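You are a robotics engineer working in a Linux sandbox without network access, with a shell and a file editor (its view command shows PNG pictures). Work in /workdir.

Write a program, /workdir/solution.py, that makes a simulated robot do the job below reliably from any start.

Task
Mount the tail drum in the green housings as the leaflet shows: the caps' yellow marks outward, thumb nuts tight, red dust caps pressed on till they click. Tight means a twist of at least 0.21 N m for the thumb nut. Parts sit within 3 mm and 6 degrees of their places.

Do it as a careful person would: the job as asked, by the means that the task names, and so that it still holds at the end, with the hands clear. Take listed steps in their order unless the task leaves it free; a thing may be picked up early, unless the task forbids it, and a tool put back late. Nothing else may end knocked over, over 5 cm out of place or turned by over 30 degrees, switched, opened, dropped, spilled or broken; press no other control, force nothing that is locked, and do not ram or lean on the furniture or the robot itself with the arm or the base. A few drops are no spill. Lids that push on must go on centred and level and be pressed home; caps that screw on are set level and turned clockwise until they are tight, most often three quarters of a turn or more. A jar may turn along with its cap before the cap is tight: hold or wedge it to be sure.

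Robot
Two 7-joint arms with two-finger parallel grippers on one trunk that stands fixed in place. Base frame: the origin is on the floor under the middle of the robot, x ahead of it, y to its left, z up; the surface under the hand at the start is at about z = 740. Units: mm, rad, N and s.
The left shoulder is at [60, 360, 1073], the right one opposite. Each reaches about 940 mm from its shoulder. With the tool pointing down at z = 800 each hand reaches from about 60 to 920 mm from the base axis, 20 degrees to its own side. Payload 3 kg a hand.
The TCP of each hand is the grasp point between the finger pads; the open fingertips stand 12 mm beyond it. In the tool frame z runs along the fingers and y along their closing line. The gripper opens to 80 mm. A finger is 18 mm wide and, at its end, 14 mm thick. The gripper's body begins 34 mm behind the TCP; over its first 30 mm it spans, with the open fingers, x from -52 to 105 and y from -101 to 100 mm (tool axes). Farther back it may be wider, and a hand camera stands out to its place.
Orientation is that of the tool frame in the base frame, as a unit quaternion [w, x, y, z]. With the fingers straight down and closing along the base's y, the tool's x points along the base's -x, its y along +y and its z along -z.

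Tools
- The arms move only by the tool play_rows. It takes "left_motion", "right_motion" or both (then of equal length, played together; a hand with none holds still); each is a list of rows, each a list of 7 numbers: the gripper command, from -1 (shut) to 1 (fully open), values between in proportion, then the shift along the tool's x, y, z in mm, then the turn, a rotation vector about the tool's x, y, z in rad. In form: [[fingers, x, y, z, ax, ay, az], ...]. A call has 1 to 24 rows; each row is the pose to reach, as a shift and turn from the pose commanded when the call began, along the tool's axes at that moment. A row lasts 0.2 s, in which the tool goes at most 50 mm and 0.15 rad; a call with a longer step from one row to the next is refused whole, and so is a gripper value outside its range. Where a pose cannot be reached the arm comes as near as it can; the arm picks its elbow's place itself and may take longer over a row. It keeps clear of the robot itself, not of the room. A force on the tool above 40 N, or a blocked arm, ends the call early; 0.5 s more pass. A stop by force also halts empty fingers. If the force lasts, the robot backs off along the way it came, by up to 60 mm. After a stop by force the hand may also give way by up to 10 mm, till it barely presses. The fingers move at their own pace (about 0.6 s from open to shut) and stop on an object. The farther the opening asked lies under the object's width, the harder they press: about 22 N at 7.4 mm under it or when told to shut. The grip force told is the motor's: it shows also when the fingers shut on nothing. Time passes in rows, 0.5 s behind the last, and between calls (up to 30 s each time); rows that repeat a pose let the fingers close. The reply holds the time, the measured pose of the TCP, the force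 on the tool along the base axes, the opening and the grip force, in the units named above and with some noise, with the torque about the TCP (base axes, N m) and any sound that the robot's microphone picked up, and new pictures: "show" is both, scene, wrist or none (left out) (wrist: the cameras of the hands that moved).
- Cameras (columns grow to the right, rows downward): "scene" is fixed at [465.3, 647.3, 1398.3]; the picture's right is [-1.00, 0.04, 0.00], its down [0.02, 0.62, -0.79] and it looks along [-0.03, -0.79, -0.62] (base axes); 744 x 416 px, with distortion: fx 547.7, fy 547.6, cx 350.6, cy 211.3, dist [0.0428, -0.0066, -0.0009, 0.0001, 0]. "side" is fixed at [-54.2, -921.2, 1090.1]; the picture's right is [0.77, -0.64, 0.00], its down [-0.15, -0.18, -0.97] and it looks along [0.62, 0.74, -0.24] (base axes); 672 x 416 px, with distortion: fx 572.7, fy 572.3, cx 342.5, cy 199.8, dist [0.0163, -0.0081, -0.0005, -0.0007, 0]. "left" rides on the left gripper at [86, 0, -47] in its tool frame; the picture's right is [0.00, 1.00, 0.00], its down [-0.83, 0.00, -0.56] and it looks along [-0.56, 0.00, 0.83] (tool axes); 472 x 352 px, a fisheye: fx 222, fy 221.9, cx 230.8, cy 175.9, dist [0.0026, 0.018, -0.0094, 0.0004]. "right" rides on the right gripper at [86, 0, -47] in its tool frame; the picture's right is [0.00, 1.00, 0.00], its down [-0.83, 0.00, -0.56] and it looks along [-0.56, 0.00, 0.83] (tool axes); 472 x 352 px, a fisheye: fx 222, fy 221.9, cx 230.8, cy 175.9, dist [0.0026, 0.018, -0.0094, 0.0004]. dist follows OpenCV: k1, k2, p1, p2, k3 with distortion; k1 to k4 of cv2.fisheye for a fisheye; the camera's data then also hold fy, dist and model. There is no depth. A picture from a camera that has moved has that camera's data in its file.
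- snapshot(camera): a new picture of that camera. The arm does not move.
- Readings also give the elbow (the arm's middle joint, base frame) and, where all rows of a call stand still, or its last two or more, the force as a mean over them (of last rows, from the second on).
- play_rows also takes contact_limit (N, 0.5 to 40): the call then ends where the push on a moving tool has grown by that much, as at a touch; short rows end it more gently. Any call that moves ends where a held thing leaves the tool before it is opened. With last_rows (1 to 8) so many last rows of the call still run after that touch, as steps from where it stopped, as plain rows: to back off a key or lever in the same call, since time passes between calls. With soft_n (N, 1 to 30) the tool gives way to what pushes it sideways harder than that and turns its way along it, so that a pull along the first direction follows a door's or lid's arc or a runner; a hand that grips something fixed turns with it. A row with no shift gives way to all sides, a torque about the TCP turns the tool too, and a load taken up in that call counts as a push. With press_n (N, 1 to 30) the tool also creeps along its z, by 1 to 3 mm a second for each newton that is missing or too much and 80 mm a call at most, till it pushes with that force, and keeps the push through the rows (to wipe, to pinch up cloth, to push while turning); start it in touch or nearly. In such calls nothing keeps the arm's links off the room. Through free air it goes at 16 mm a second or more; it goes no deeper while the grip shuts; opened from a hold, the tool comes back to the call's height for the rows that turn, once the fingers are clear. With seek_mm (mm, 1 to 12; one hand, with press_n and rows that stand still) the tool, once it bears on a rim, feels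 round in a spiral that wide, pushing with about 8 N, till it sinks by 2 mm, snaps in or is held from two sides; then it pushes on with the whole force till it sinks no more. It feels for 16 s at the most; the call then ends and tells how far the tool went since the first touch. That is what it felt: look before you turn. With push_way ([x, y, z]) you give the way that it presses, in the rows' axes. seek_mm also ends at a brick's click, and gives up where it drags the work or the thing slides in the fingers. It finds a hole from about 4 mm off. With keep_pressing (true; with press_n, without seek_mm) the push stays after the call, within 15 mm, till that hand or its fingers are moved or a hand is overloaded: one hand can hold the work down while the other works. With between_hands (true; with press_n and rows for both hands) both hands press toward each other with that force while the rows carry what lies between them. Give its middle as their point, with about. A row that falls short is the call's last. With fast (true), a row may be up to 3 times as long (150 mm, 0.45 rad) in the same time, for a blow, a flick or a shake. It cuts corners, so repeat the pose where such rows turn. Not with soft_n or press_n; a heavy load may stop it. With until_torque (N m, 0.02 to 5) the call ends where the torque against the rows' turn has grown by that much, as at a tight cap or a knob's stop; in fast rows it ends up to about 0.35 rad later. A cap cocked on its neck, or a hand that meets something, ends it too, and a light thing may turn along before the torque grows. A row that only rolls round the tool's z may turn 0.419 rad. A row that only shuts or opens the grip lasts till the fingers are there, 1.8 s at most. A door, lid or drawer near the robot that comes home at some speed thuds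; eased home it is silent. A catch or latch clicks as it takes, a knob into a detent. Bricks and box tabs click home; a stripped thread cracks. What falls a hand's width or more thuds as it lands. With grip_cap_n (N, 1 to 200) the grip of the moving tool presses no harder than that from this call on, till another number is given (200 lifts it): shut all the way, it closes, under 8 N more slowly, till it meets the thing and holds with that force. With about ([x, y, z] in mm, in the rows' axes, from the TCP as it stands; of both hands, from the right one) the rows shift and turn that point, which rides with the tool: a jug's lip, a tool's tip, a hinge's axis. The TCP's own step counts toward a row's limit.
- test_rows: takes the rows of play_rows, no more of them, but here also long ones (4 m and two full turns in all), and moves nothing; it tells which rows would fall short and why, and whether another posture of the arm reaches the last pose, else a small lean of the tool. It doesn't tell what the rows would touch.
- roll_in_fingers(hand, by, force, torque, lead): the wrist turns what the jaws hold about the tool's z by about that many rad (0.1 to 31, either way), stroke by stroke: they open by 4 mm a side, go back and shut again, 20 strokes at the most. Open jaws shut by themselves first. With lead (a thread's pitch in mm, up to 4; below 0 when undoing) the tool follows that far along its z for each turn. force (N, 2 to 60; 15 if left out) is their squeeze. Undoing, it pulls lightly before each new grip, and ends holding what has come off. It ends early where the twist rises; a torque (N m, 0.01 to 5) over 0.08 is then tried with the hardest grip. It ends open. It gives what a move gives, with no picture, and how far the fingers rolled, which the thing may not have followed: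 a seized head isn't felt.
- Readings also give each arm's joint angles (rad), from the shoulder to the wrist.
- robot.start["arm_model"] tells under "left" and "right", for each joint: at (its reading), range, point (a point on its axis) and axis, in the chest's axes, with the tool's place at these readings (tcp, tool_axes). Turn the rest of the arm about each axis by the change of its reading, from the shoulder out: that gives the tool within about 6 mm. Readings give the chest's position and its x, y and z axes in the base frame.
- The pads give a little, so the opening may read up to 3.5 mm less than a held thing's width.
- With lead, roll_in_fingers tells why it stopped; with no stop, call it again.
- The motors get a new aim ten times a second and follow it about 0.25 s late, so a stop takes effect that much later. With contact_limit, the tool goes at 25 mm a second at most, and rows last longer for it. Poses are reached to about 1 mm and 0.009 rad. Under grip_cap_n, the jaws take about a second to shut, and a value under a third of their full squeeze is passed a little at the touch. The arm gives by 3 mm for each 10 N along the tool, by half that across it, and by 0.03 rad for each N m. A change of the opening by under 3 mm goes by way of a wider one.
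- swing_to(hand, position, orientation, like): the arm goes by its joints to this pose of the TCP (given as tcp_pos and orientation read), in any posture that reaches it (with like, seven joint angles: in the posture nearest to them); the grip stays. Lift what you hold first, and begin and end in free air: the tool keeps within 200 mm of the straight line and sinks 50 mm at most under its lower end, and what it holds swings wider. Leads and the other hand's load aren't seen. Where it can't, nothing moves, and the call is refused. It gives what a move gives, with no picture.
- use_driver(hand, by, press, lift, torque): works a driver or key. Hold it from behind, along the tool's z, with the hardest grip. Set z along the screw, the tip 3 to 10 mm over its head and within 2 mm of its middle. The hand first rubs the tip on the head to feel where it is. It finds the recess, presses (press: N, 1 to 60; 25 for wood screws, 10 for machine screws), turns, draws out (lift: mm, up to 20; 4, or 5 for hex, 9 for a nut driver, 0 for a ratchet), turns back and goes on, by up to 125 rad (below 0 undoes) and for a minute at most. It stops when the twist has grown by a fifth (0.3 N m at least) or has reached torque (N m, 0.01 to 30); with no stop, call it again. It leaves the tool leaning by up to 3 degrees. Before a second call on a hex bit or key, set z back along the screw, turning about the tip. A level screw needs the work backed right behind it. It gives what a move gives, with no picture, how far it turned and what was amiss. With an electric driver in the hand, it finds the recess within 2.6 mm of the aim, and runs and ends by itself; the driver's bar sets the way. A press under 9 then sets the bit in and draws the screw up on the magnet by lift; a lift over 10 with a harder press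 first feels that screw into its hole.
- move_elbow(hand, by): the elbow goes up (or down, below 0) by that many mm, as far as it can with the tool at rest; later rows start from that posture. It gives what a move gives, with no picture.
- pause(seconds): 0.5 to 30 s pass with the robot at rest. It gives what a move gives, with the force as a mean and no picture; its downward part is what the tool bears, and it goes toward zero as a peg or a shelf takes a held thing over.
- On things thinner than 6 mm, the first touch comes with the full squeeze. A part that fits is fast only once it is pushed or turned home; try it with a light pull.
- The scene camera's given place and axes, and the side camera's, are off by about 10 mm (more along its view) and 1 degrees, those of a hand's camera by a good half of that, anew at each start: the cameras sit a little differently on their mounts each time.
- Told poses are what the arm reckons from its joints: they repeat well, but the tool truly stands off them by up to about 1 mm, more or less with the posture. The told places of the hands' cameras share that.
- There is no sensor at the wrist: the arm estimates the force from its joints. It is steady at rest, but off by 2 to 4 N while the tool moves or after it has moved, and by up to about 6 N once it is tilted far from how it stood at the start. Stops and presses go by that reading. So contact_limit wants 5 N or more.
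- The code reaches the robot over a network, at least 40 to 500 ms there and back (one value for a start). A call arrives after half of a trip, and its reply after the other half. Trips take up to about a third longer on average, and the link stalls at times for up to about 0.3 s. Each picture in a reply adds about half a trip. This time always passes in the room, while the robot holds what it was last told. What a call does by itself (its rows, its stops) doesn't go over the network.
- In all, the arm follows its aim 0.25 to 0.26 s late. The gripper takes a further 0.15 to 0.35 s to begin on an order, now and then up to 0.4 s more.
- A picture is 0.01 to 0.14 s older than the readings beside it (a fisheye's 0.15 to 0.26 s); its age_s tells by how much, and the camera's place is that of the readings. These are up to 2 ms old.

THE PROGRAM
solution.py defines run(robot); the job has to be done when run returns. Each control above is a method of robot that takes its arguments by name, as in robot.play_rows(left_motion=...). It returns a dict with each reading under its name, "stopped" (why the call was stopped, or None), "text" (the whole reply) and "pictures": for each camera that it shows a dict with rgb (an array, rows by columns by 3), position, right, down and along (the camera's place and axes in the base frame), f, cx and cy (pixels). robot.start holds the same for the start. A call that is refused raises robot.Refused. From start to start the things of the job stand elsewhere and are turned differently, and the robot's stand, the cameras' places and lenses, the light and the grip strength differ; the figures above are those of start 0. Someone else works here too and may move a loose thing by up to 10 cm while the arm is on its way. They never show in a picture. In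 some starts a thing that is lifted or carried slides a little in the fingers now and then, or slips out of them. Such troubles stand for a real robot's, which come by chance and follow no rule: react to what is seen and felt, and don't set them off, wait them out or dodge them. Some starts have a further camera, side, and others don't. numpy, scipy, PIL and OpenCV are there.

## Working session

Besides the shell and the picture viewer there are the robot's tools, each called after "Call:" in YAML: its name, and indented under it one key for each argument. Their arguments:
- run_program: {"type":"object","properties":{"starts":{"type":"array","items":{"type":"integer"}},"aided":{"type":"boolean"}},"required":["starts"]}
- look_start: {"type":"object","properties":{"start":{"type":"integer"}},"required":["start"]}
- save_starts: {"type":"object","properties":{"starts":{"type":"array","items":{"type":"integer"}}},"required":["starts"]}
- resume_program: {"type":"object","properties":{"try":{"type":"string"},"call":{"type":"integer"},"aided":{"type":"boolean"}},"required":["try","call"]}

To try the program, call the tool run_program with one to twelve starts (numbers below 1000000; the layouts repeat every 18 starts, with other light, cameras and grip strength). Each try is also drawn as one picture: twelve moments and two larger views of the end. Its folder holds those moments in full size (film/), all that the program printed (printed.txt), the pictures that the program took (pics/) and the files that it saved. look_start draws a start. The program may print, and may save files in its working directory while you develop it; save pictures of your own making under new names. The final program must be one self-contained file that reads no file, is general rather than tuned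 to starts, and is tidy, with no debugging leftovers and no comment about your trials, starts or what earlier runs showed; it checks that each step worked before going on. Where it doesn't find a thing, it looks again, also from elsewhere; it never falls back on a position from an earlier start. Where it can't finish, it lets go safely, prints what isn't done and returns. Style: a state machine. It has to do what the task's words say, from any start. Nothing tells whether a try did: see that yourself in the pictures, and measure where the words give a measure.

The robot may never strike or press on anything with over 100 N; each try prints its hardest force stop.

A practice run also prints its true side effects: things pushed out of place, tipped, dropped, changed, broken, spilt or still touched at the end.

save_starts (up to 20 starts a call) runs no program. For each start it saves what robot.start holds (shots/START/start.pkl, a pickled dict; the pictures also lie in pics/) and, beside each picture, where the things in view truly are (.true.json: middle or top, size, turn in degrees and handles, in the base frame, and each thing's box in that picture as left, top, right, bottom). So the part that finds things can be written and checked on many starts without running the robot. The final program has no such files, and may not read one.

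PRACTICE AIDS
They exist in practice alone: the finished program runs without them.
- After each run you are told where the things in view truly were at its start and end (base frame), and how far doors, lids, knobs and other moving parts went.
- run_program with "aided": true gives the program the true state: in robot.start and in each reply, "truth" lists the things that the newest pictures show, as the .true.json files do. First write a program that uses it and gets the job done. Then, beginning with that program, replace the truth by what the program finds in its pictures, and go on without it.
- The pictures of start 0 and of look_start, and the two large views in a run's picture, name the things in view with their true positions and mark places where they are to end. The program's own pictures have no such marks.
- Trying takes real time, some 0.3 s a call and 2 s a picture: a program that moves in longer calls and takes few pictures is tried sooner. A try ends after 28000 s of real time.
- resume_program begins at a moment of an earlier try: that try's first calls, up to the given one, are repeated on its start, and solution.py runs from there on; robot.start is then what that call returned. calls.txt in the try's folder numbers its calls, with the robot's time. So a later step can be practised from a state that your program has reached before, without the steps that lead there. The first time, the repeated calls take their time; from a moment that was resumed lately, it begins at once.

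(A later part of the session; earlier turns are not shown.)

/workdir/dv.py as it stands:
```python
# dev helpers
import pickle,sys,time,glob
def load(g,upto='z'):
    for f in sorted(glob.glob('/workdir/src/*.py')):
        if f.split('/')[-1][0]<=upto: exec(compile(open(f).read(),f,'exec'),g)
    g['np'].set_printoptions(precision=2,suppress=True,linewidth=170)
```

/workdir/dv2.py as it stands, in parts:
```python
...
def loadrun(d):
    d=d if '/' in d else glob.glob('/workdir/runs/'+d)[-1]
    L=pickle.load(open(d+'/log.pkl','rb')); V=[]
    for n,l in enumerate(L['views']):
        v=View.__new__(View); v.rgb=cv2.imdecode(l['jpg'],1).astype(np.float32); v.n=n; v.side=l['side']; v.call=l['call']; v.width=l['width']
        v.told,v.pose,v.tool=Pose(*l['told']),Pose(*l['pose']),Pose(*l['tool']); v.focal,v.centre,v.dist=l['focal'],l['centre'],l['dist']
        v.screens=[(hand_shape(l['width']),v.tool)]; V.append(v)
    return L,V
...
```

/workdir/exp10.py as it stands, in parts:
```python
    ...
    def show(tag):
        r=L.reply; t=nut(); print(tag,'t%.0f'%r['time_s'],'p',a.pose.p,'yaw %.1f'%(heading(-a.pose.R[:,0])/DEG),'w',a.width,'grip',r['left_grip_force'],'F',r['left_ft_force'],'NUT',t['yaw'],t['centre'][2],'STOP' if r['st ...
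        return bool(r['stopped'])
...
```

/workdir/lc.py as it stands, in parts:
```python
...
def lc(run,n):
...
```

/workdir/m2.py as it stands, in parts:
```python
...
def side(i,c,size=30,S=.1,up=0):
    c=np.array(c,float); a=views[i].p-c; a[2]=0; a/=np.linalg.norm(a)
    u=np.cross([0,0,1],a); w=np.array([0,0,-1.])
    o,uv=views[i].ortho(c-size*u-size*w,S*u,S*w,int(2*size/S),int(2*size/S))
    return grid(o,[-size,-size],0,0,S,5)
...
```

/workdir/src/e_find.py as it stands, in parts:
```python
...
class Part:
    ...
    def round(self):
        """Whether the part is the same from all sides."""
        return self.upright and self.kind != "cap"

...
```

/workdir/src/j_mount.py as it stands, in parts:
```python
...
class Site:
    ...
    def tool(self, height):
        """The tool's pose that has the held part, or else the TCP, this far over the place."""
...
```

```bash
cd /workdir; cat lc.py dv2.py br.py dev.py hook.py; ls runs | tail -12; ls runs/046_start55 | head -30
```

```text
# load a checkpoint offline: J=lc('024_start3',14)
from dv import *; load(globals()); exec(open('/workdir/dv2.py').read())
import sys as _s
_src=open('/workdir/hook.py').read()
exec(_src[_src.index('def named'):_src.index('_run=globals')])
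class _R:
    start=pickle.load(open('/workdir/shots/0/start.pkl','rb')); Refused=Exception
LOG={'robot':_R()}
def lc(run,n):
    import types
    m=types.ModuleType('x')
    d=named(); d['reply',]=LOG['robot'].start
    class U(pickle.Unpickler):
        def persistent_load(s,k): return d[k]
        def find_class(s,mod,name): return globals()[name] if name in globals() and mod not in('numpy','builtins') and not mod.startswith('numpy') else super().find_class(mod,name)
    return U(open(f'/workdir/runs/{run}/ck_{n}.pkl','rb')).load()
from mont import mont
def R_of(q): return Rotation.from_quat([q[1],q[2],q[3],q[0]]).as_matrix()
def overlay(view,items,zoom=None,size=420,gam=0.8):
    """items: (shape,pose); zoom: (centre3d, half mm)"""
    im=(255*(view.rgb/255)**gam).astype(np.uint8)[:,:,::-1]
    if zoom is not None:
        c=view.project(zoom[0]); h=zoom[1]*222/norm(np.array(zoom[0])-view.pose.p); s=size/(2*h); o=c-h; W=H=size
    else: s=size/352; o=np.zeros(2); W,H=int(472*s),size
    im=cv2.warpAffine(im,np.array([[s,0,-o[0]*s],[0,s,-o[1]*s]]),(W,H),flags=cv2.INTER_CUBIC)
    for k,(sh,po) in enumerate(items):
        P,_=shown_edges(sh,po,view)
        for q in (view.project(P)-o)*s: cv2.circle(im,(int(q[0]*8),int(q[1]*8)),7,[(255,255,0),(255,0,255),(0,255,0),(0,0,255)][k%4],-1,cv2.LINE_AA,3)
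    return im
def views0():
    sys.path.insert(0,'/workdir')
    V,_=pickle.load(open('/workdir/v/views0.pkl','rb')); out=[]
    for v in V:
        w=View(v.pic); w.pose=Pose(v.p,v.R); out.append(w)
    return out
def shapefit(make,p0,guess,views,spread,axes=np.eye(3),step=0.2,rounds=4):
    """fit shape parameters together with the pose (dev)"""
    p=np.array(p0,float); pose=guess
    for r in range(rounds):
        pose=fit(make(*p),pose if r else guess,views,spread,axes).pose
        sh=make(*p); J=[];O=[];T=[]
        from scipy.spatial import cKDTree
        for v in views:
            P,Tn=shown_edges(sh,pose,v)
            if len(P)<8: continue
            n,o,s=seek_edges(v,P,Tn,2.5); px=v.project(P); cols=[]
            for k in range(len(p)):
                q=p.copy(); q[k]+=0.02; P2,_=shown_edges(make(*q),pose,v)
                d,i=cKDTree(P2).query(P); cols.append(np.where(d<0.1,((v.project(P2[i])-px)*n).sum(1)/0.02,0))
            pull=np.stack([((v.project(P+0.1*e)-px)*n).sum(1) for e in np.eye(3)],1)*10
            J.append(np.hstack([np.array(cols).T,pull@axes,np.cross(P-pose.p,pull)@axes*DEG])); O.append(o); T.append(np.tanh(s/.06)**2)
        J=np.vstack(J);O=np.concatenate(O);T=np.concatenate(T); x=np.zeros(J.shape[1])
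        pr=np.diag(np.concatenate([np.full(len(p),.3),10/np.array(spread,float)**2]))
        for _ in range(5):
            w=T/(1+((O-J@x)/.8)**2)**2; x=np.linalg.solve(J.T*w@J+pr,J.T*w@O)
        p+=x[:len(p)]
    f=fit(make(*p),pose,views,spread,axes)
    return p,f
def loadrun(d):
    d=d if '/' in d else glob.glob('/workdir/runs/'+d)[-1]
    L=pickle.load(open(d+'/log.pkl','rb')); V=[]
    for n,l in enumerate(L['views']):
        v=View.__new__(View); v.rgb=cv2.imdecode(l['jpg'],1).astype(np.float32); v.n=n; v.side=l['side']; v.call=l['call']; v.width=l['width']
        v.told,v.pose,v.tool=Pose(*l['told']),Pose(*l['pose']),Pose(*l['tool']); v.focal,v.centre,v.dist=l['focal'],l['centre'],l['dist']
        v.screens=[(hand_shape(l['width']),v.tool)]; V.append(v)
    return L,V
def shape_of(n): return BASE if n=='base' else SHAPES.get(n)
def show(d,idx,cols=3,size=460,zoom=None):
    L,V=loadrun(d); ims=[]
    for i in idx:
        i%=len(V)
        N=[n for n in L['notes'] if i in n[1] and shape_of(n[0])]
        last={}
        for n in N: last[n[0],tuple((n[3][0]/15).round())]=n
        items=[(shape_of(n[0]),Pose(*n[3])) for n in last.values()]
        im=overlay(V[i],items,(items[-1][1].p,zoom) if zoom and items else None,size)
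        cv2.putText(im,f'{i} {V[i].side[0]} c{V[i].call} '+' '.join('%s %.2f'%(n[0],n[4]) for n in last.values()),(3,14),0,0.45,(0,255,255),1); ims.append(im)
    mont(ims,'/workdir/v/a.png',cols)
KIND={'tail drum':'drum','drum shaft':'shaft','brass spacer':'spacer','ball bearing':'bearing','end disc':'disc','housing cap':'cap','thumb nut':'nut','dust cap':'dust cap'}
def truth_pose(t):
    k=KIND[t['name']]; c=np.array(t['centre'],float)
    if k=='cap': return Pose(c-[0,0,23],turn(EZ*(t['yaw']-90)*DEG))
    if k in('nut','dust cap') or (k=='bearing' and c[2]<756): return Pose(c)
    return Pose.along(c,level(t['yaw']*DEG))
def dataset(i,tags=('high',)):
    d=glob.glob(f'/workdir/runs/00[56]_start{i}')[0]; cal=pickle.load(open('/workdir/v/cal.pkl','rb')); V=[]
    for l in pickle.load(open(d+'/log.pkl','rb')):
        if l['tag'] in tags:
            h=l['cam']; v=View(l['pic']); x=cal[d[9:],h]; v.pose=v.told@Pose(x[:3],turn(x[3:]/100)); v.side=h
            v.tool=Pose(l['last'][h+'_tcp_pos'],R_of(l['last'][h+'_orientation'])); v.screens=[(hand_shape(80),v.tool)]; V.append(v)
    return V,[(KIND[t['name']],truth_pose(t)) for t in pickle.load(open('/workdir/v/truth.pkl','rb'))[i]]
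import sys,glob,re
W=int(sys.argv[2]) if len(sys.argv)>2 else 150
for d in sorted(glob.glob('/workdir/runs/'+sys.argv[1]+'*'),key=lambda d:(d.split('/')[-1][:3],int(d.split('start')[-1]))):
    L=[l.rstrip() for l in open(d+'/printed.txt') if l.strip()]
    st=[l for l in L if l.startswith('STATE')]
    print('==',d.split('/')[-1],st[-1].split(' j ')[0] if st else '', 'picks',sum(l.startswith('pick') for l in L),'failed',sum(l.startswith('pick') and ' False ' in l for l in L))
    n={}
    for i,l in enumerate(L):
        m=re.search(r'^(TROUBLE|While|Not done|The tail|FERRY|UNREACH|MISS|AGAIN|Traceback|\w*Error)|SLID|heard: (?!snap)|above|blocked',l)
        if m:
            n[m[0]]=n.get(m[0],0)+1
            if n[m[0]]<=(7 if m[0]=='TROUBLE' else 4): print('  ',l[:W if m[0]!='FERRY' else 60])
    print('   counts',n)
# ---- development prints and checkpoints
def wrap_(cls,name,after):
    old=getattr(cls,name)
    def f(self,*a,**k):
        r=old(self,*a,**k); after(self,r,*a,**k); return r
    f.__name__=name; setattr(cls,name,f)
def T_(H): return H.link.reply['time_s']
wrap_(Site,'look_at',lambda s,r,*a,**k: print('   base v%d'%s.views[-1].n,s.bench.base.p,'%.2f'%(heading(s.bench.base.R[:,0])/DEG),'%.2f'%LOG['notes'][-1][4],len(s.views)))
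wrap_(Site,'lower',lambda s,r,*a,**k: print('   lowered',s.arm.held.kind,'%.1f'%s.height()))
wrap_(Site,'find',lambda s,r,seat,*a,**k: print('   find v%d'%s.views[-1].n,seat,r,'%.2f'%LOG['notes'][-1][4]))
_lk=likeness; CC=[]
def likeness(a,b): r=_lk(a,b); CC.append(r); return r
wrap_(Stack,'near_end_shift',lambda s,r: print('   near v%d'%s.holder.look().n,r,'shaft %.1f'%s.shaft))
def ts(s,r,b): print('   tip v%d'%s.holder.look().n,r,'%.2f@%d'%(max(CC),np.argmax(CC)-6)); CC.clear()
wrap_(Stack,'tip_stayed',ts)
wrap_(Arm,'can_go',lambda s,r,g: r or print('UNREACHABLE',s.side,g[-1].p.round(),re.sub(r'.*hand would fall short: row[ 0-9,]*|\(1 is at the shoulder\)','',LOG['asked'])[:200]))
wrap_(Arm,'swing',lambda s,r,*a: print('   SWING',s.side,s.pose.p,s.reading('joint angles')))
wrap_(Link,'ask',lambda s,r,*a,**k: LOG.__setitem__('asked',r.get('text','')))
wrap_(Stack,'note_miss',lambda s,r: print('MISS',s.feeder.held.kind,s.misses))
wrap_(Stack,'aim',lambda s,r,*a: print('   aim mismatch',s.mismatch))
wrap_(Stack,'thread',lambda s,r,*a: print('   rings',{k:round(float(v),1) for k,v in s.rings.items()}))
wrap_(Hands,'put_down',lambda s,r,*a: print('FERRY put down',s.bench.loose[-1].kind,s.bench.loose[-1].pose.p))
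wrap_(Hands,'calibrate',lambda s,r,*a: print('calib',[a.camera_error.p for a in s.arms]))
_ts=Bench.take_stock
def take_stock(s,*a):
    LOG['on']=False; _ts(s,*a); LOG['on']=True
    print('stock',s.base.p,' '.join('%s(%d,%d,%d)%.2f'%(p.kind,*p.pose.p,p.merit) for p in s.loose))
Bench.take_stock=take_stock
_fa=Bench.find_again
def find_again(s,p,v):
    LOG['on']=False; r=_fa(s,p,v); LOG['on']=True; print('AGAIN',p.kind,p.pose.p,'->',r and (r.pose.p,r.pose.axis,round(r.merit,2))); return r
Bench.find_again=find_again
def truth_(H): return ' '.join('%s(%d,%d,%d|%d,%s)'%(t['name'].split()[-1],*t['centre'],t['yaw'],t.get('tilt')) for t in H.link.reply.get('truth',[]))
def job_run(self,state=State.SURVEY):
    while state is not State.END:
        print('STATE',state.name,'t%.0f'%T_(self.hands),'call',LOG['robot'].n,'j',[[round(x,1) for x in a.reading('joint angles')[:3]] for a in self.hands.arms])
        if state is not State.SURVEY: checkpoint(state.name,(self.hands,self,state))
        try: state=self.states[state]() or self.due()
        except Trouble as trouble:
            print(f"TROUBLE While {state.value}: {trouble}.",'t%.0f'%T_(self.hands),'call',LOG['robot'].n,'views',len(LOG['views'])); print('   truth',truth_(self.hands))
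            state=self.after_trouble(state)
Job.run=job_run
_fe=Arm.feel
def feel(s,goal,force=TOUCH,look=False,slack=3.0):
    v=_fe(s,goal,force,look,slack)
    if slack==5: print('   pushed short %.1f'%(norm(goal.p-s.pose.p)-2))
    return v
Arm.feel=feel
RESUME=None
def main(robot):
    if RESUME:
        H,J,state=restore(RESUME); J.run(state)
    else: Job(robot).run()

Bench.first_views=Bench.first_parts=[]
wrap_(Hands,'hand_over',lambda s,r,g: print('PASSED',s.other(g).side,s.other(g).held.kind,s.other(g).held.pose.p,s.other(g).held.pose.axis,s.other(g).width))
# ---- development hooks
import pickle, time, traceback
np.set_printoptions(precision=2,suppress=True,linewidth=170)
LOG={'views':[],'notes':[],'calls':0}
def pz(p): return (p.p.copy(),p.R.copy())
_look=Arm.look
def look(self):
    new=self.sighting[0] is not self.link.reply
    v=_look(self)
    if new:
        v.n=len(LOG['views'])
        LOG['views'].append(dict(side=self.side,call=LOG['calls'],jpg=cv2.imencode('.png',v.rgb.astype(np.uint8))[1],told=pz(v.told),pose=pz(v.pose),tool=pz(v.tool),width=self.width,focal=v.focal,centre=v.centre,dist=v.dist))
    return v
Arm.look=look
_call=Link.call
def call(self,control,**a):
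    r=_call(self,control,**a)
    extra=[l for l in r['text'].split('\n') if l and not l.startswith(('left_','right_','time_s','chest','left joints','right joints','pictures','stops so far'))]
    if r['stopped'] or extra or control=='swing_to': print('   [%d t%.0f]'%(LOG['calls'],r['time_s']),control,(r['stopped'] or '').replace('the force on the tool changed by as much as was asked','TOUCH').split(';')[0],[e[:200] for e in extra if not r['stopped'] or r['stopped'] not in e])
    return r
Link.call=call
_fit=fit
def fit(shape,guess,views,*a,**k):
    f=_fit(shape,guess,views,*a,**k)
    name=[n for n,s in SHAPES.items() if s is shape] or ['base' if shape is BASE else '?']
    if LOG.get('on',True): LOG['notes'].append((name[0],[getattr(v,'n',-1) for v in views],pz(guess),pz(f.pose),f.support,f.count))
    return f
def save(): pickle.dump(LOG,open('log.pkl','wb'))
_ch=Arm.check_hold
def check_hold(self,view,screens=()):
    k=self.held.pose; LOG['on']=False; h=_ch(self,view,screens); LOG['on']=True
    r=fit(self.held.shape,view.tool@h,[View.bare(view)],[2.5,1,2.5,.3,3,.5],view.tool.R,screens,reaches=(2,1.5)); f=view.tool.inv@r.pose
    if self.held.kind!='drum' or k is not self.held.pose: print('   hold v%d'%view.n,self.held.kind,'SLID' if k is not self.held.pose else '',k.p,'firm',h.p-k.p,'free',f.p-k.p,'ax',(h.axis*np.sign(h.axis@k.axis)-k.axis)/DEG,'%.2f'%r.support)
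    return h
Arm.check_hold=check_hold
import copy
def bare(v): w=copy.copy(v); w.screens=v.screens[:1]; return w
View.bare=staticmethod(bare)
_pick=Hands.pick
def pick(self,g):
    p=g.part.pose; ok=_pick(self,g); print('pick',g.arm.side,g.part.kind,'cost %.1f'%g.cost,ok,g.part.pose.p,'moved',g.part.pose.p-p.p,'merit %.2f'%g.part.merit,'w',g.arm.width,g.arm.held and g.arm.held.pose.p,'t%.0f'%self.link.reply['time_s']); return ok
Hands.pick=pick
import io,os
class Counting:
    def __init__(s,r): s.r=r; s.n=0
    def __getattr__(s,k):
        v=getattr(s.r,k)
        if k in('start','Refused'): return v
        def f(**a):
            s.n+=1; LOG['calls']=s.n; return v(**a)
        return f
def named():
    d={('g',k):v for k,v in globals().items() if isinstance(v,(type,Shape)) and getattr(v,'__module__','')==Pose.__module__}
    d.update({('s',k):v for k,v in SHAPES.items()}); d.update({('t',k):v for k,v in TRAYS.items()}); d['robot',]=LOG['robot']; return d
View.__getstate__=lambda s:{k:(v.astype(np.uint8) if k=='rgb' else v) for k,v in s.__dict__.items() if k not in('opponent','tints','clear','bare_wood')}
def _ss(s,d): s.__dict__.update(d); s.rgb=s.rgb.astype(np.float32)
View.__setstate__=_ss
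def checkpoint(name,obj):
    ids={id(v):k for k,v in named().items()}
    class P(pickle.Pickler):
        def persistent_id(s,o): return ids.get(id(o)) or (('reply',) if isinstance(o,dict) and 'time_s' in o else None)
    P(open('ck_%d.pkl'%LOG['robot'].n,'wb')).dump(obj)
def restore(path):
    d=named(); d['reply',]=LOG['robot'].start
    class U(pickle.Unpickler):
        def persistent_load(s,k): return d[k]
    LOG['robot'].n=int(path.split('_')[-1][:-4])
    o=U(open(path,'rb')).load()
    H=o[0] if isinstance(o,tuple) else o
    H=getattr(H,'hands',H)
    for a in H.arms: a.sighting=None,None
    return o
_run=globals().get('run')
def run(robot):
    LOG['robot']=Counting(robot)
    try: globals().get('main',_run)(LOG['robot'])
    except Exception: traceback.print_exc(file=__import__('sys').stdout)
    LOG.pop('robot'); save(); print(' '*3000)
044_start2
045_start7
046_start54
046_start55
046_start56
046_start57
046_start58
046_start59
046_start60
046_start61
046_start62
046_start63
calls.txt
ck_100.pkl
ck_126.pkl
ck_14.pkl
ck_140.pkl
ck_145.pkl
ck_165.pkl
ck_169.pkl
ck_182.pkl
ck_186.pkl
ck_199.pkl
ck_203.pkl
ck_218.pkl
ck_25.pkl
ck_29.pkl
ck_81.pkl
film
film.png
log.pkl
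pics
printed.txt
solution.py
```

```bash
cd /workdir; python br.py 046 170 | cut -c1-200; 
```

```text
== 046_start54 STATE FINISH t1782 call 615 picks 20 failed 3
   FERRY put down spacer [ 336.97 -205.29  753.29]
   AGAIN cap [ 706.38 -442.79  740.02] -> (array([ 705.13, -443.49,  740.1 ]), array([0., 0., 1.]), 0.24)
   AGAIN dust cap [ 670.51 -208.01  747.93] -> (array([ 664.74, -280.52,  747.88]), array([-0.,  0.,  1.]), 0.7)
   The tail drum is mounted.
   counts {'FERRY': 1, 'AGAIN': 2, 'The tail': 1}
== 046_start55 STATE FINISH t522 call 218 picks 14 failed 9
   TROUBLE While taking up the drum: the spacer slipped out of the fingers. t87 call 25 views 28
   AGAIN spacer [ 652.79 -475.01  752.54] -> (array([ 652.31, -474.63,  752.65]), array([0., 0., 1.]), 0.43)
   FERRY put down spacer [ 497.73 -188.82  753.26]
   AGAIN spacer [ 652.42 -474.5   752.84] -> None
   TROUBLE While putting on the spacers and bearings: a spacer is not where it was. t340 call 140 views 75
   AGAIN spacer [ 652.87 -474.84  752.51] -> (array([ 652.33, -474.54,  752.63]), array([ 0., -0.,  1.]), 0.48)
   AGAIN spacer [ 651.3  -474.46  752.48] -> None
   TROUBLE While putting on the spacers and bearings: a spacer is not where it was. t391 call 165 views 89
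   TROUBLE While putting on the spacers and bearings: a spacer is not where it was. t434 call 182 views 100
   TROUBLE While putting on the spacers and bearings: a spacer is not where it was. t476 call 199 views 111
   TROUBLE While putting on the spacers and bearings: a spacer is not where it was. t522 call 218 views 122
   Not done: putting on the spacers and bearings; setting the drum into the housings; fitting the end discs; fitting the caps; fitting and tightening the thumb nuts; pressin
   FERRY put down drum [784.63 233.04 768.19]
   counts {'TROUBLE': 6, 'AGAIN': 10, 'FERRY': 2, 'Not done': 1}
== 046_start56 STATE FINISH t1907 call 679 picks 25 failed 4
   FERRY put down spacer [ 541.63 -171.55  753.05]
   FERRY put down spacer [ 602.06 -172.22  753.34]
   FERRY put down nut [495.17 247.94 747.23]
   AGAIN nut [495.17 247.94 747.23] -> (array([495.41, 248.17, 747.61]), array([-0.,  0.,  1.]), 0.64)
   FERRY put down nut [ 543.18 -171.6   748.14]
   AGAIN nut [ 543.18 -171.6   748.14] -> (array([ 543.43, -171.4 ,  747.5 ]), array([-0., -0.,  1.]), 0.68)
   AGAIN dust cap [ 601.63 -172.02  748.08] -> (array([ 602.58, -170.36,  748.28]), array([0., 0., 1.]), 0.66)
   The tail drum is mounted.
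   counts {'FERRY': 5, 'AGAIN': 3, 'The tail': 1}
== 046_start57 STATE FINISH t641 call 366 picks 11 failed 1
   FERRY put down spacer [ 491.26 -162.24  753.46]
   FERRY put down spacer [ 670.43 -172.99  753.47]
      hold v34 bearing SLID [-0.01 -0.    7.72] firm [0.02 0.07 1.11] free [1.4  0.16 0.35] ax [-10.84  -0.02   1.03] 0.61
   FERRY put down bearing [ 621.98 -125.89  749.97]
   AGAIN bearing [ 621.98 -125.89  749.97] -> (array([ 625.06, -124.02,  746.95]), array([0., 0., 1.]), 0.54)
   TROUBLE While fitting the end discs: a move was stopped in row 1 (left hand): the force on the tool passed its limit at 40 N (the readings are from after the stop); the c
   TROUBLE While fitting the end discs: the left bearing does not go in against its lip. t474 call 270 views 108
   TROUBLE While fitting the end discs: the left bearing does not go in against its lip. t528 call 300 views 120
   TROUBLE While fitting the end discs: the left bearing does not go in against its lip. t586 call 334 views 132
   TROUBLE While fitting the end discs: the left bearing does not go in against its lip. t641 call 366 views 144
   Not done: fitting the end discs; fitting the caps; fitting and tightening the thumb nuts; pressing on the dust caps; the last look at the work.
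   counts {'FERRY': 3, 'SLID': 1, 'AGAIN': 1, 'TROUBLE': 5, 'Not done': 1}
== 046_start58 STATE FINISH t270 call 95 picks 2 failed 1
   FERRY put down bearing [ 563.98 -201.29  760.48]
   AGAIN drum [514.18 255.6  768.04] -> (array([565.4 , 307.6 , 768.31]), array([ 0.94,  0.34, -0.  ]), 0.29)
   AGAIN drum [565.4  307.6  768.31] -> None
   TROUBLE While taking up the drum: a drum is not where it was. t112 call 44 views 35
   AGAIN drum [574.72 353.92 768.09] -> None
   TROUBLE While taking up the drum: a drum is not where it was. t152 call 56 views 46
   AGAIN drum [575.54 353.98 768.06] -> None
   TROUBLE While taking up the drum: a drum is not where it was. t193 call 69 views 57
   TROUBLE While taking up the drum: a drum is not where it was. t232 call 82 views 68
   TROUBLE While taking up the drum: a drum is not where it was. t270 call 95 views 79
   Not done: taking up the drum; putting the shaft through the drum; putting on the spacers and bearings; setting the drum into the housings; fitting the end discs; fitting 
   counts {'FERRY': 1, 'AGAIN': 6, 'TROUBLE': 5, 'Not done': 1}
== 046_start59 STATE FINISH t1994 call 682 picks 26 failed 6
   FERRY put down spacer [ 348.84 -212.88  753.49]
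   FERRY put down spacer [ 672.74 -236.4   753.05]
   FERRY put down bearing [ 720.2  -285.5   759.89]
   UNREACHABLE left [348. 377. 756.] (row 22: joint 4 at its end ; short by 54.0 mm and 0.0 rad; another posture of the arm reaches the last pose)
   UNREACHABLE left [348. 377. 756.] (row 22: joint 4 at its end ; short by 54.0 mm and 0.0 rad; another posture of the arm reaches the last pose)
   UNREACHABLE left [348. 376. 756.] (row 21: joint 4 at its end ; short by 54.0 mm and 0.0 rad; another posture of the arm reaches the last pose)
   UNREACHABLE left [348. 376. 756.] (row 21: joint 4 at its end ; short by 55.0 mm and 0.0 rad; another posture of the arm reaches the last pose)
   FERRY put down nut [ 350.02 -214.57  748.19]
   AGAIN nut [ 350.02 -214.57  748.19] -> (array([ 350.12, -216.32,  747.27]), array([-0., -0.,  1.]), 0.64)
   The tail drum is mounted.
   counts {'FERRY': 4, 'UNREACH': 6, 'AGAIN': 1, 'The tail': 1}
== 046_start60 STATE FINISH t284 call 101 picks 3 failed 0
   FERRY put down spacer [ 598.69 -172.95  752.77]
   FERRY put down bearing [ 550.36 -220.28  760.16]
      [58 t138] play_rows stopped in row 10 (left hand): the held thing left the tool ['heard: thud']
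   TROUBLE While taking up the drum: the drum slipped out of the fingers. t139 call 59 views 34
   AGAIN bearing [665.95 225.21 759.97] -> None
   TROUBLE While taking up the drum: a bearing is not where it was. t178 call 71 views 45
   AGAIN drum [682.21 232.57 768.04] -> None
   TROUBLE While taking up the drum: a drum is not where it was. t217 call 83 views 56
   TROUBLE While taking up the drum: no drum is seen within reach. t227 call 87 views 64
   AGAIN bearing [665.77 225.55 759.98] -> None
   TROUBLE While taking up the drum: a bearing is not where it was. t284 call 101 views 75
   Not done: taking up the drum; putting the shaft through the drum; putting on the spacers and bearings; setting the drum into the housings; fitting the end discs; fitting 
   counts {'FERRY': 2, 'heard: ': 1, 'TROUBLE': 5, 'AGAIN': 3, 'Not done': 1}
== 046_start61 STATE FINISH t2032 call 674 picks 24 failed 3
   FERRY put down spacer [ 420.94 -239.89  754.06]
   FERRY put down bearing [ 635.57 -322.09  760.13]
   FERRY put down nut [ 609.65 -322.5   747.18]
   AGAIN nut [ 609.65 -322.5   747.18] -> (array([ 610.32, -321.97,  747.57]), array([-0., -0.,  1.]), 0.66)
   FERRY put down nut [ 671.79 -321.35  747.58]
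   AGAIN nut [ 671.79 -321.35  747.58] -> (array([ 670.37, -320.85,  747.61]), array([-0.,  0.,  1.]), 0.65)
   AGAIN dust cap [ 430.94 -212.12  748.39] -> (array([ 431.85, -210.71,  748.26]), array([-0.,  0.,  1.]), 0.67)
   The tail drum is mounted.
   counts {'FERRY': 5, 'AGAIN': 3, 'The tail': 1}
== 046_start62 STATE FINISH t2053 call 715 picks 24 failed 4
   FERRY put down spacer [ 493.1  -190.96  752.94]
   TROUBLE While taking up the drum: the drum slipped out of the fingers. t110 call 41 views 31
   AGAIN drum [586.39 287.25 767.82] -> (array([586.7 , 287.22, 767.63]), array([-0.27,  0.96, -0.  ]), 0.63)
   TROUBLE While taking up the drum: the drum slipped out of the fingers. t168 call 62 views 44
   AGAIN drum [591.66 282.09 767.95] -> (array([592.06, 282.14, 767.51]), array([-0.25,  0.97, -0.  ]), 0.63)
      hold v60 drum SLID [ 0.02 -0.    1.4 ] firm [-0.25  0.74 -2.46] free [-0.26  0.74 -2.46] ax [-0.01  0.01 -0.98] 0.73
   AGAIN cap [ 603.45 -199.1   740.05] -> (array([ 617.5 , -265.24,  739.88]), array([-0., -0.,  1.]), 0.48)
   TROUBLE While fitting and tightening the thumb nuts: a move was stopped in row 3 (left hand): the force on the tool passed its limit at 40 N (the readings are from after 
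   TROUBLE While looking round again: a move was stopped in row 4 (left hand): the held thing left the tool; the commanded pose is now the measured one. t860 call 342 views 
   TROUBLE While fitting and tightening the thumb nuts: a move was stopped in row 3 (left hand): the force on the tool passed its limit at 40 N (the readings are from after 
   TROUBLE While looking round again: a move was stopped in row 4 (left hand): the held thing left the tool; the commanded pose is now the measured one. t936 call 375 views 
   FERRY put down dust cap [ 536.32 -226.19  747.71]
   AGAIN dust cap [ 536.32 -226.19  747.71] -> (array([ 538.6 , -226.02,  748.1 ]), array([-0., -0.,  1.]), 0.66)
   The tail drum is mounted.
   counts {'FERRY': 2, 'TROUBLE': 6, 'AGAIN': 4, 'SLID': 1, 'The tail': 1}
== 046_start63 STATE FINISH t1826 call 639 picks 20 failed 1
   FERRY put down spacer [ 479.21 -272.25  753.43]
   FERRY put down spacer [ 492.74 -200.14  753.21]
   FERRY put down bearing [ 551.57 -213.22  760.7 ]
   AGAIN spacer [ 479.21 -272.25  753.43] -> (array([ 470.  , -271.57,  752.99]), array([ 0., -1., -0.]), 0.55)
      hold v158 dust cap SLID [-0.59  0.    6.28] firm [-0.18  1.07  0.11] free [-1.23  1.04  0.67] ax [-2.49 -0.01  0.06] 0.68
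   The tail drum is mounted.
   counts {'FERRY': 3, 'AGAIN': 1, 'SLID': 1, 'The tail': 1}
```

```bash
cd /workdir; grep -v "^   hold\|^   aim\|^   near\|^   tip" runs/046_start55/printed.txt | cut -c1-330 | sed -n 1,75p
```

```text
STATE SURVEY t0 call 0 j [[0.3, -0.1, 0.1], [0.2, 0.0, 0.1]]
calib [array([ 3.84, -1.34, -6.35]), array([ 4.2 ,  5.05, -2.2 ])]
stock [708.99 -29.07 784.18] drum(657,234,768)0.76 shaft(592,-55,767)0.55 spacer(665,-435,752)0.62 spacer(772,346,753)0.55 bearing(472,292,759)0.70 bearing(715,-341,760)0.51 disc(558,-283,779)0.67 disc(534,189,779)0.62 cap(694,-237,740)0.63 cap(781,156,739)0.53 nut(673,349,747)0.69 nut(734,278,747)0.67 nut(827,-402,747)0.65 nut(
STATE DRUM t45 call 14 j [[0.2, 0.3, 0.3], [-0.2, 0.1, 0.1]]
pick right spacer cost 8.4 True [ 665.83 -435.27  753.01] moved [-0.04  0.01  0.03] merit 0.54 w 25.2 [-0.52 -0.   13.01] t81
   [24 t85] play_rows stopped in row 7 (right hand): the held thing left the tool []
TROUBLE While taking up the drum: the spacer slipped out of the fingers. t87 call 25 views 28
   truth drum(658,234,768|162,0) shaft(594,-57,768|-90,0) spacer(773,347,753|60,0) bearing(473,292,760|-3,0) disc(535,189,780|-95,0) cap(782,156,763|-109,0) spacer(652,-476,753|-72,90) bearing(715,-344,760|125,0) disc(559,-285,780|-98,0) cap(695,-239,763|120,0) cap(695,297,748|168,0) nut(735,279,747|10,0) nut(674,349,747|-84,0) 
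STATE RECOVER t87 call 25 j [[-0.1, -0.6, -0.2], [-0.2, 0.3, 0.1]]
stock [709.16 -28.93 784.17] drum(657,234,767)0.69 shaft(592,-55,768)0.59 spacer(652,-475,752)0.68 spacer(772,346,752)0.51 bearing(714,-341,760)0.48 bearing(472,292,759)0.43 disc(558,-283,779)0.66 disc(534,190,779)0.59 cap(695,-237,740)0.64 cap(781,156,739)0.55 nut(774,-345,747)0.72 nut(827,-402,747)0.71 nut(673,349,747)0.65 nut
STATE DRUM t97 call 29 j [[0.3, 0.4, 0.1], [-0.2, 0.3, 0.2]]
AGAIN spacer [ 652.79 -475.01  752.54] -> (array([ 652.31, -474.63,  752.65]), array([0., 0., 1.]), 0.43)
pick right spacer cost 8.5 False [ 652.31 -474.63  752.65] moved [-0.49  0.39  0.1 ] merit 0.43 w 35.0 None t134
   [41 t144] play_rows stopped in row 9 (right hand): TOUCH []
   [43 t147] play_rows stopped in row 3 (right hand): TOUCH []
pick right spacer cost 8.4 False [ 651.99 -474.62  752.86] moved [-0.32  0.01  0.21] merit 0.60 w 35.0 None t148
   [49 t162] play_rows stopped in row 9 (right hand): TOUCH []
   [51 t164] play_rows stopped in row 2 (right hand): TOUCH []
pick right spacer cost 8.2 False [ 652.56 -474.41  752.86] moved [ 0.58  0.21 -0.  ] merit 0.42 w 35.0 None t166
pick left spacer cost 0.0 True [772.18 346.9  753.  ] moved [-0.15  0.01  0.01] merit 0.47 w 25.2 [-0.46 -0.    3.82] t184
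   [67 t198] play_rows stopped in row 3 (left hand): TOUCH []
FERRY put down spacer [ 497.73 -188.82  753.26]
pick left drum cost 0.1 True [657.66 234.37 767.69] moved [ 0.46  0.04 -0.25] merit 0.60 w 55.4 [-0.4   0.    2.21] t217
   [80 t224] swing_to  []
   SWING left [599.1   0.2 984.6] [-0.178, 0.541, 0.538, 2.026, 1.662, 1.187, -0.988]
STATE SHAFT t224 call 81 j [[-0.2, 0.5, 0.5], [-0.4, -0.6, 0.1]]
pick right shaft cost 0.0 True [593.36 -55.27 768.  ] moved [ 0.37  0.49 -0.04] merit 0.68 w 15.3 [1.31 0.   1.25] t240
STATE RINGS t267 call 100 j [[-0.2, 0.5, 0.5], [-0.4, 0.4, 0.6]]
pick right spacer cost 0.3 True [ 497.09 -184.32  753.38] moved [-0.64  4.5   0.12] merit 0.58 w 25.2 [0.73 0.   1.51] t292
   rings {('spacer', -1): -51.3}
STATE RINGS t316 call 126 j [[-0.2, 0.5, 0.5], [-0.3, 0.3, 0.5]]
   [131 t326] play_rows stopped in row 12 (right hand): TOUCH []
   [133 t329] play_rows stopped in row 3 (right hand): TOUCH []
pick right spacer cost 11.0 False [ 652.42 -474.5   752.84] moved [-0.15 -0.09 -0.02] merit 0.43 w 35.0 None t330
AGAIN spacer [ 652.42 -474.5   752.84] -> None
TROUBLE While putting on the spacers and bearings: a spacer is not where it was. t340 call 140 views 75
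   truth drum(600,0,985|180,90) shaft(592,0,984|180,97) spacer(550,0,984|0,76) bearing(473,292,760|-3,0) disc(535,189,780|-95,0) cap(782,156,763|-109,0) spacer(652,-476,753|-72,90) bearing(715,-344,760|125,0) disc(559,-285,780|-98,0) cap(695,-239,763|120,0) cap(695,297,748|168,0) nut(735,279,747|10,0) nut(674,349,747|-84,0) cap(
STATE RECOVER t340 call 140 j [[-0.2, 0.5, 0.5], [-0.1, 0.4, -0.1]]
stock [708.7  -26.95 784.12] disc(558,-283,779)0.66 disc(534,190,779)0.59 cap(695,-237,740)0.64 cap(781,156,739)0.55 nut(774,-345,747)0.72 nut(827,-402,747)0.71 nut(673,349,747)0.65 nut(734,279,747)0.63 dust cap(516,-409,747)0.67 dust cap(694,296,748)0.61 spacer(652,-474,752)0.64 bearing(470,312,760)0.90 bearing(715,-341,759)0.5
STATE RINGS t353 call 145 j [[-0.3, 0.5, 0.5], [-0.1, 0.0, 0.0]]
AGAIN spacer [ 652.87 -474.84  752.51] -> (array([ 652.33, -474.54,  752.63]), array([ 0., -0.,  1.]), 0.48)
pick right spacer cost 12.8 False [ 652.33 -474.54  752.63] moved [-0.54  0.3   0.12] merit 0.48 w 35.0 None t367
   [156 t376] play_rows stopped in row 7 (right hand): TOUCH []
   [158 t378] play_rows stopped in row 3 (right hand): TOUCH []
pick right spacer cost 13.0 False [ 651.3  -474.46  752.48] moved [-1.03  0.07 -0.15] merit 0.62 w 35.0 None t380
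AGAIN spacer [ 651.3  -474.46  752.48] -> None
TROUBLE While putting on the spacers and bearings: a spacer is not where it was. t391 call 165 views 89
   truth drum(600,89,985|180,90) shaft(592,89,984|180,97) spacer(549,89,984|0,75) bearing(473,292,760|-3,0) disc(535,189,780|-95,0) cap(782,156,763|-109,0) spacer(652,-476,753|-72,90) bearing(715,-344,760|125,0) disc(559,-285,780|-98,0) cap(695,-239,763|120,0) cap(695,297,748|168,0) nut(735,279,747|10,0) nut(674,349,747|-84,0) c
STATE RECOVER t391 call 165 j [[-0.3, 0.5, 0.5], [-0.1, 0.4, -0.0]]
stock [709.09 -27.65 784.28] disc(558,-283,779)0.66 disc(534,190,779)0.59 cap(695,-237,740)0.64 cap(781,156,739)0.55 nut(774,-345,747)0.72 nut(827,-402,747)0.71 nut(673,349,747)0.65 nut(734,279,747)0.63 dust cap(516,-409,747)0.67 dust cap(694,296,748)0.61 spacer(653,-474,752)0.65 bearing(715,-341,760)0.49 bearing(983,-330,759)0.
STATE RINGS t401 call 169 j [[-0.3, 0.5, 0.5], [-0.1, 0.1, 0.1]]
AGAIN spacer [ 653.01 -474.78  752.54] -> (array([ 652.18, -474.64,  752.74]), array([0., 0., 1.]), 0.51)
pick right spacer cost 12.8 False [ 652.18 -474.64  752.74] moved [-0.83  0.14  0.21] merit 0.51 w 35.0 None t422
AGAIN spacer [ 652.18 -474.64  752.74] -> None
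TROUBLE While putting on the spacers and bearings: a spacer is not where it was. t434 call 182 views 100
   truth drum(600,89,985|180,90) shaft(592,89,984|180,97) spacer(549,89,984|0,74) bearing(473,292,760|-3,0) disc(535,189,780|-95,0) cap(782,156,763|-109,0) spacer(652,-476,753|-72,90) bearing(715,-344,760|125,0) disc(559,-285,780|-98,0) cap(695,-239,763|120,0) cap(695,297,748|168,0) nut(735,279,747|10,0) nut(674,349,747|-84,0) c
STATE RECOVER t434 call 182 j [[-0.3, 0.5, 0.5], [0.1, 0.4, -0.2]]
stock [708.87 -28.03 784.3 ] disc(558,-283,779)0.66 disc(534,190,779)0.59 cap(695,-237,740)0.64 cap(781,156,739)0.55 nut(774,-345,747)0.72 nut(827,-402,747)0.71 nut(673,349,747)0.65 nut(734,279,747)0.63 dust cap(516,-409,747)0.67 dust cap(694,296,748)0.61 spacer(653,-475,752)0.66 bearing(715,-341,760)0.51 bearing(982,-332,759)0.
STATE RINGS t444 call 186 j [[-0.3, 0.5, 0.5], [0.1, 0.3, -0.1]]
AGAIN spacer [ 653.05 -475.45  752.48] -> (array([ 652.27, -474.57,  752.8 ]), array([0., 0., 1.]), 0.51)
pick right spacer cost 12.8 False [ 652.27 -474.57  752.8 ] moved [-0.78  0.88  0.32] merit 0.51 w 35.0 None t464
AGAIN spacer [ 652.27 -474.57  752.8 ] -> None
TROUBLE While putting on the spacers and bearings: a spacer is not where it was. t476 call 199 views 111
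   truth drum(600,89,985|180,90) shaft(592,89,985|180,97) spacer(550,89,984|0,72) bearing(473,292,760|-3,0) disc(535,189,780|-95,0) cap(782,156,763|-109,0) spacer(652,-476,753|-72,90) bearing(715,-344,760|125,0) disc(559,-285,780|-98,0) cap(695,-239,763|120,0) cap(695,297,748|168,0) nut(735,279,747|10,0) nut(674,349,747|-84,0) c
STATE RECOVER t476 call 199 j [[-0.3, 0.5, 0.5], [0.3, 0.5, -0.4]]
stock [708.84 -27.25 784.12] disc(558,-283,779)0.66 disc(534,190,779)0.59 cap(695,-237,740)0.64 cap(781,156,739)0.55 nut(774,-345,747)0.72 nut(827,-402,747)0.71 nut(673,349,747)0.65 nut(734,279,747)0.63 dust cap(516,-409,747)0.67 dust cap(694,296,748)0.61 spacer(652,-475,752)0.65 bearing(470,311,760)0.89 bearing(715,-342,759)0.5
STATE RINGS t486 call 203 j [[-0.3, 0.5, 0.5], [0.3, 0.0, -0.3]]
AGAIN spacer [ 652.91 -475.23  752.54] -> (array([ 652.15, -474.69,  752.55]), array([0., 0., 1.]), 0.52)
pick right spacer cost 13.2 False [ 652.15 -474.69  752.55] moved [-0.76  0.54  0.01] merit 0.52 w 35.0 None t507
   [216 t520] swing_to  []
   SWING right [ 643.  -519.6  960.1] [-0.211, 0.379, -0.056, 1.815, 0.005, 1.122, -0.079]
AGAIN spacer [ 652.15 -474.69  752.55] -> None
TROUBLE While putting on the spacers and bearings: a spacer is not where it was. t522 call 218 views 122
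   truth drum(600,89,985|180,90) shaft(592,89,985|180,97) spacer(550,89,984|0,70) bearing(473,292,760|-3,0) disc(535,189,780|-95,0) cap(782,156,763|-109,0) spacer(652,-476,753|-72,90) bearing(715,-344,760|125,0) disc(559,-285,780|-98,0) cap(695,-239,763|120,0) cap(695,297,748|168,0) nut(735,279,747|10,0) nut(674,349,747|-84,0) c
STATE FINISH t522 call 218 j [[-0.3, 0.5, 0.5], [-0.1, 0.4, -0.0]]
```

```bash
cd /workdir; cat > q.py <<'E'
exec(open('/workdir/lc.py').read())
L,V=loadrun('046_start55')
for v in V[26:78]: print(v.n,v.side[0],v.call,v.tool.p.round(),end=' | ')
E
python q.py
```

```text
26 r 18 [ 666. -434.  836.] | 27 r 20 [ 665. -434.  766.] | 28 l 26 [ 624.  321. 1000.] | 29 r 26 [ 624. -148.  999.] | 30 l 27 [ 769.  324. 1000.] | 31 r 27 [ 747. -169. 1000.] | 32 l 28 [729. 122. 999.] | 33 r 28 [ 769. -377. 1001.] | 34 l 29 [ 624.   90. 1000.] | 35 r 29 [ 625. -380. 1001.] | 36 r 33 [ 653. -446.  827.] | 37 r 35 [ 643. -520.  855.] | 38 r 37 [ 662. -431.  855.] | 39 r 39 [ 652. -448.  827.] | 40 r 41 [ 652. -463.  791.] | 41 r 43 [ 652. -463.  790.] | 42 r 47 [ 653. -447.  828.] | 43 r 49 [ 653. -463.  790.] | 44 r 51 [ 653. -463.  790.] | 45 l 56 [771. 347. 827.] | 46 l 58 [772. 347. 757.] | 47 l 65 [ 497. -189.  826.] | 48 l 73 [657. 234. 843.] | 49 l 75 [657. 235. 770.] | 50 l 81 [599.   0. 985.] | 51 r 84 [593. -54. 839.] | 52 r 86 [594. -54. 769.] | 53 l 93 [599.   0. 985.] | 54 r 94 [ 561.  -54. 1023.] | 55 r 95 [561. -57. 947.] | 56 r 97 [481.   2. 986.] | 57 l 101 [599.   0. 985.] | 58 r 103 [453.  -8. 964.] | 59 l 106 [599.   0. 985.] | 60 r 109 [ 498. -189.  825.] | 61 r 111 [ 498. -185.  755.] | 62 l 117 [599.   1. 985.] | 63 r 118 [ 513.  -52. 1025.] | 64 r 119 [513. -54. 948.] | 65 r 121 [498.   2. 985.] | 66 l 122 [599.   1. 985.] | 67 l 124 [599.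   1. 985.] | 68 l 127 [599.   1. 985.] | 69 r 129 [ 653. -474.  831.] | 70 r 131 [ 653. -475.  776.] | 71 r 133 [ 653. -474.  776.] | 72 r 136 [ 653. -475.  833.] | 73 r 138 [ 643. -518.  930.] | 74 r 140 [ 661. -430.  930.] | 75 r 142 [ 534. -148. 1001.] | 76 r 143 [ 724. -149. 1000.] | 77 r 144 [ 724. -379. 1000.] | 
```

View /workdir/runs/046_start55/film.png

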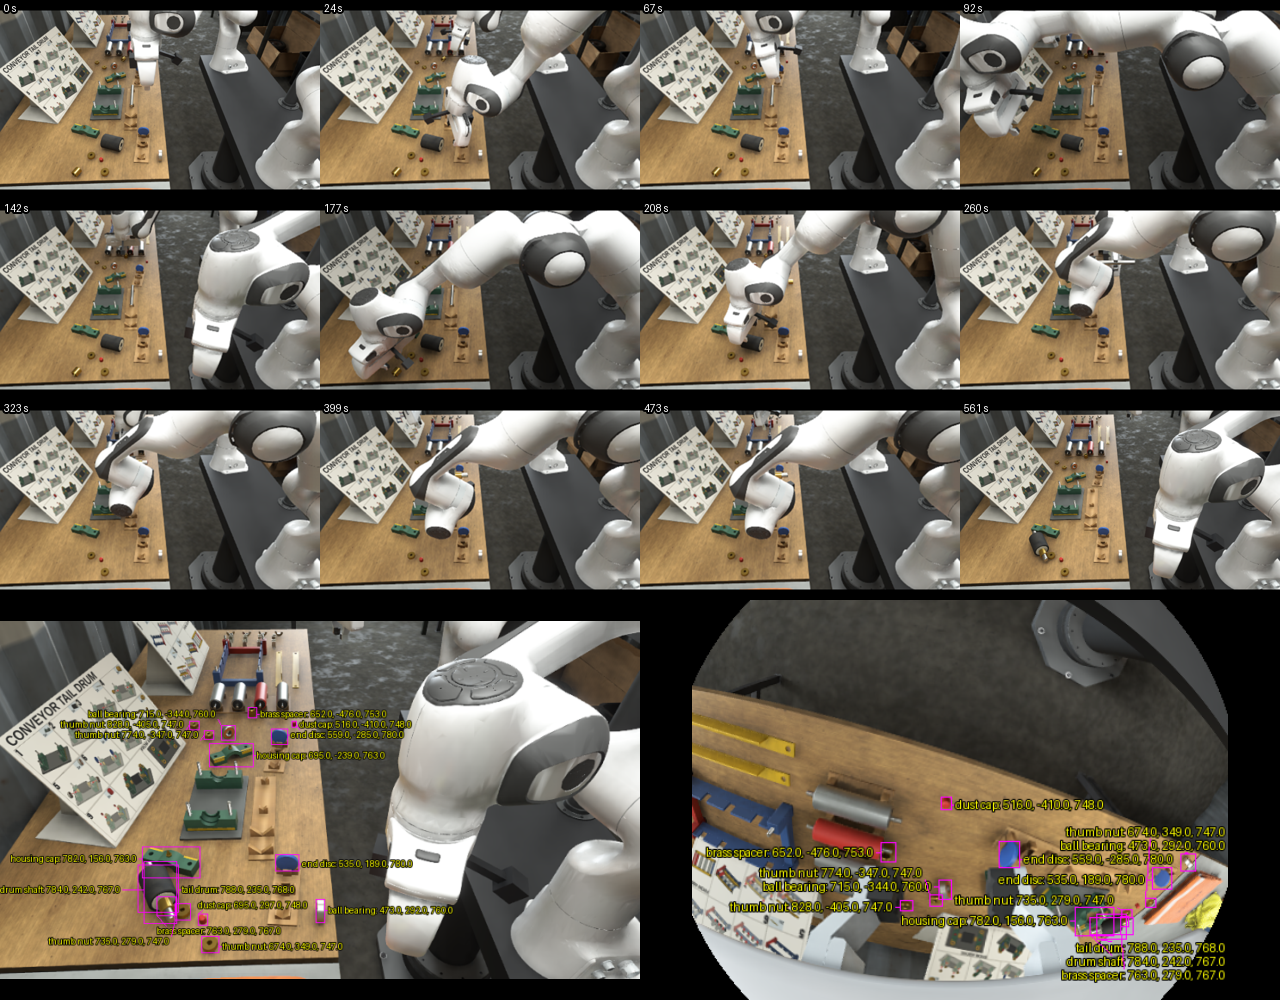

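```bash
cd /workdir; cat > q.py <<'E'
exec(open('/workdir/lc.py').read())
show('046_start55',[26,27,35,36,40,69,70,73,74],3,400)
E
python q.py
```

```text
(no output)
```

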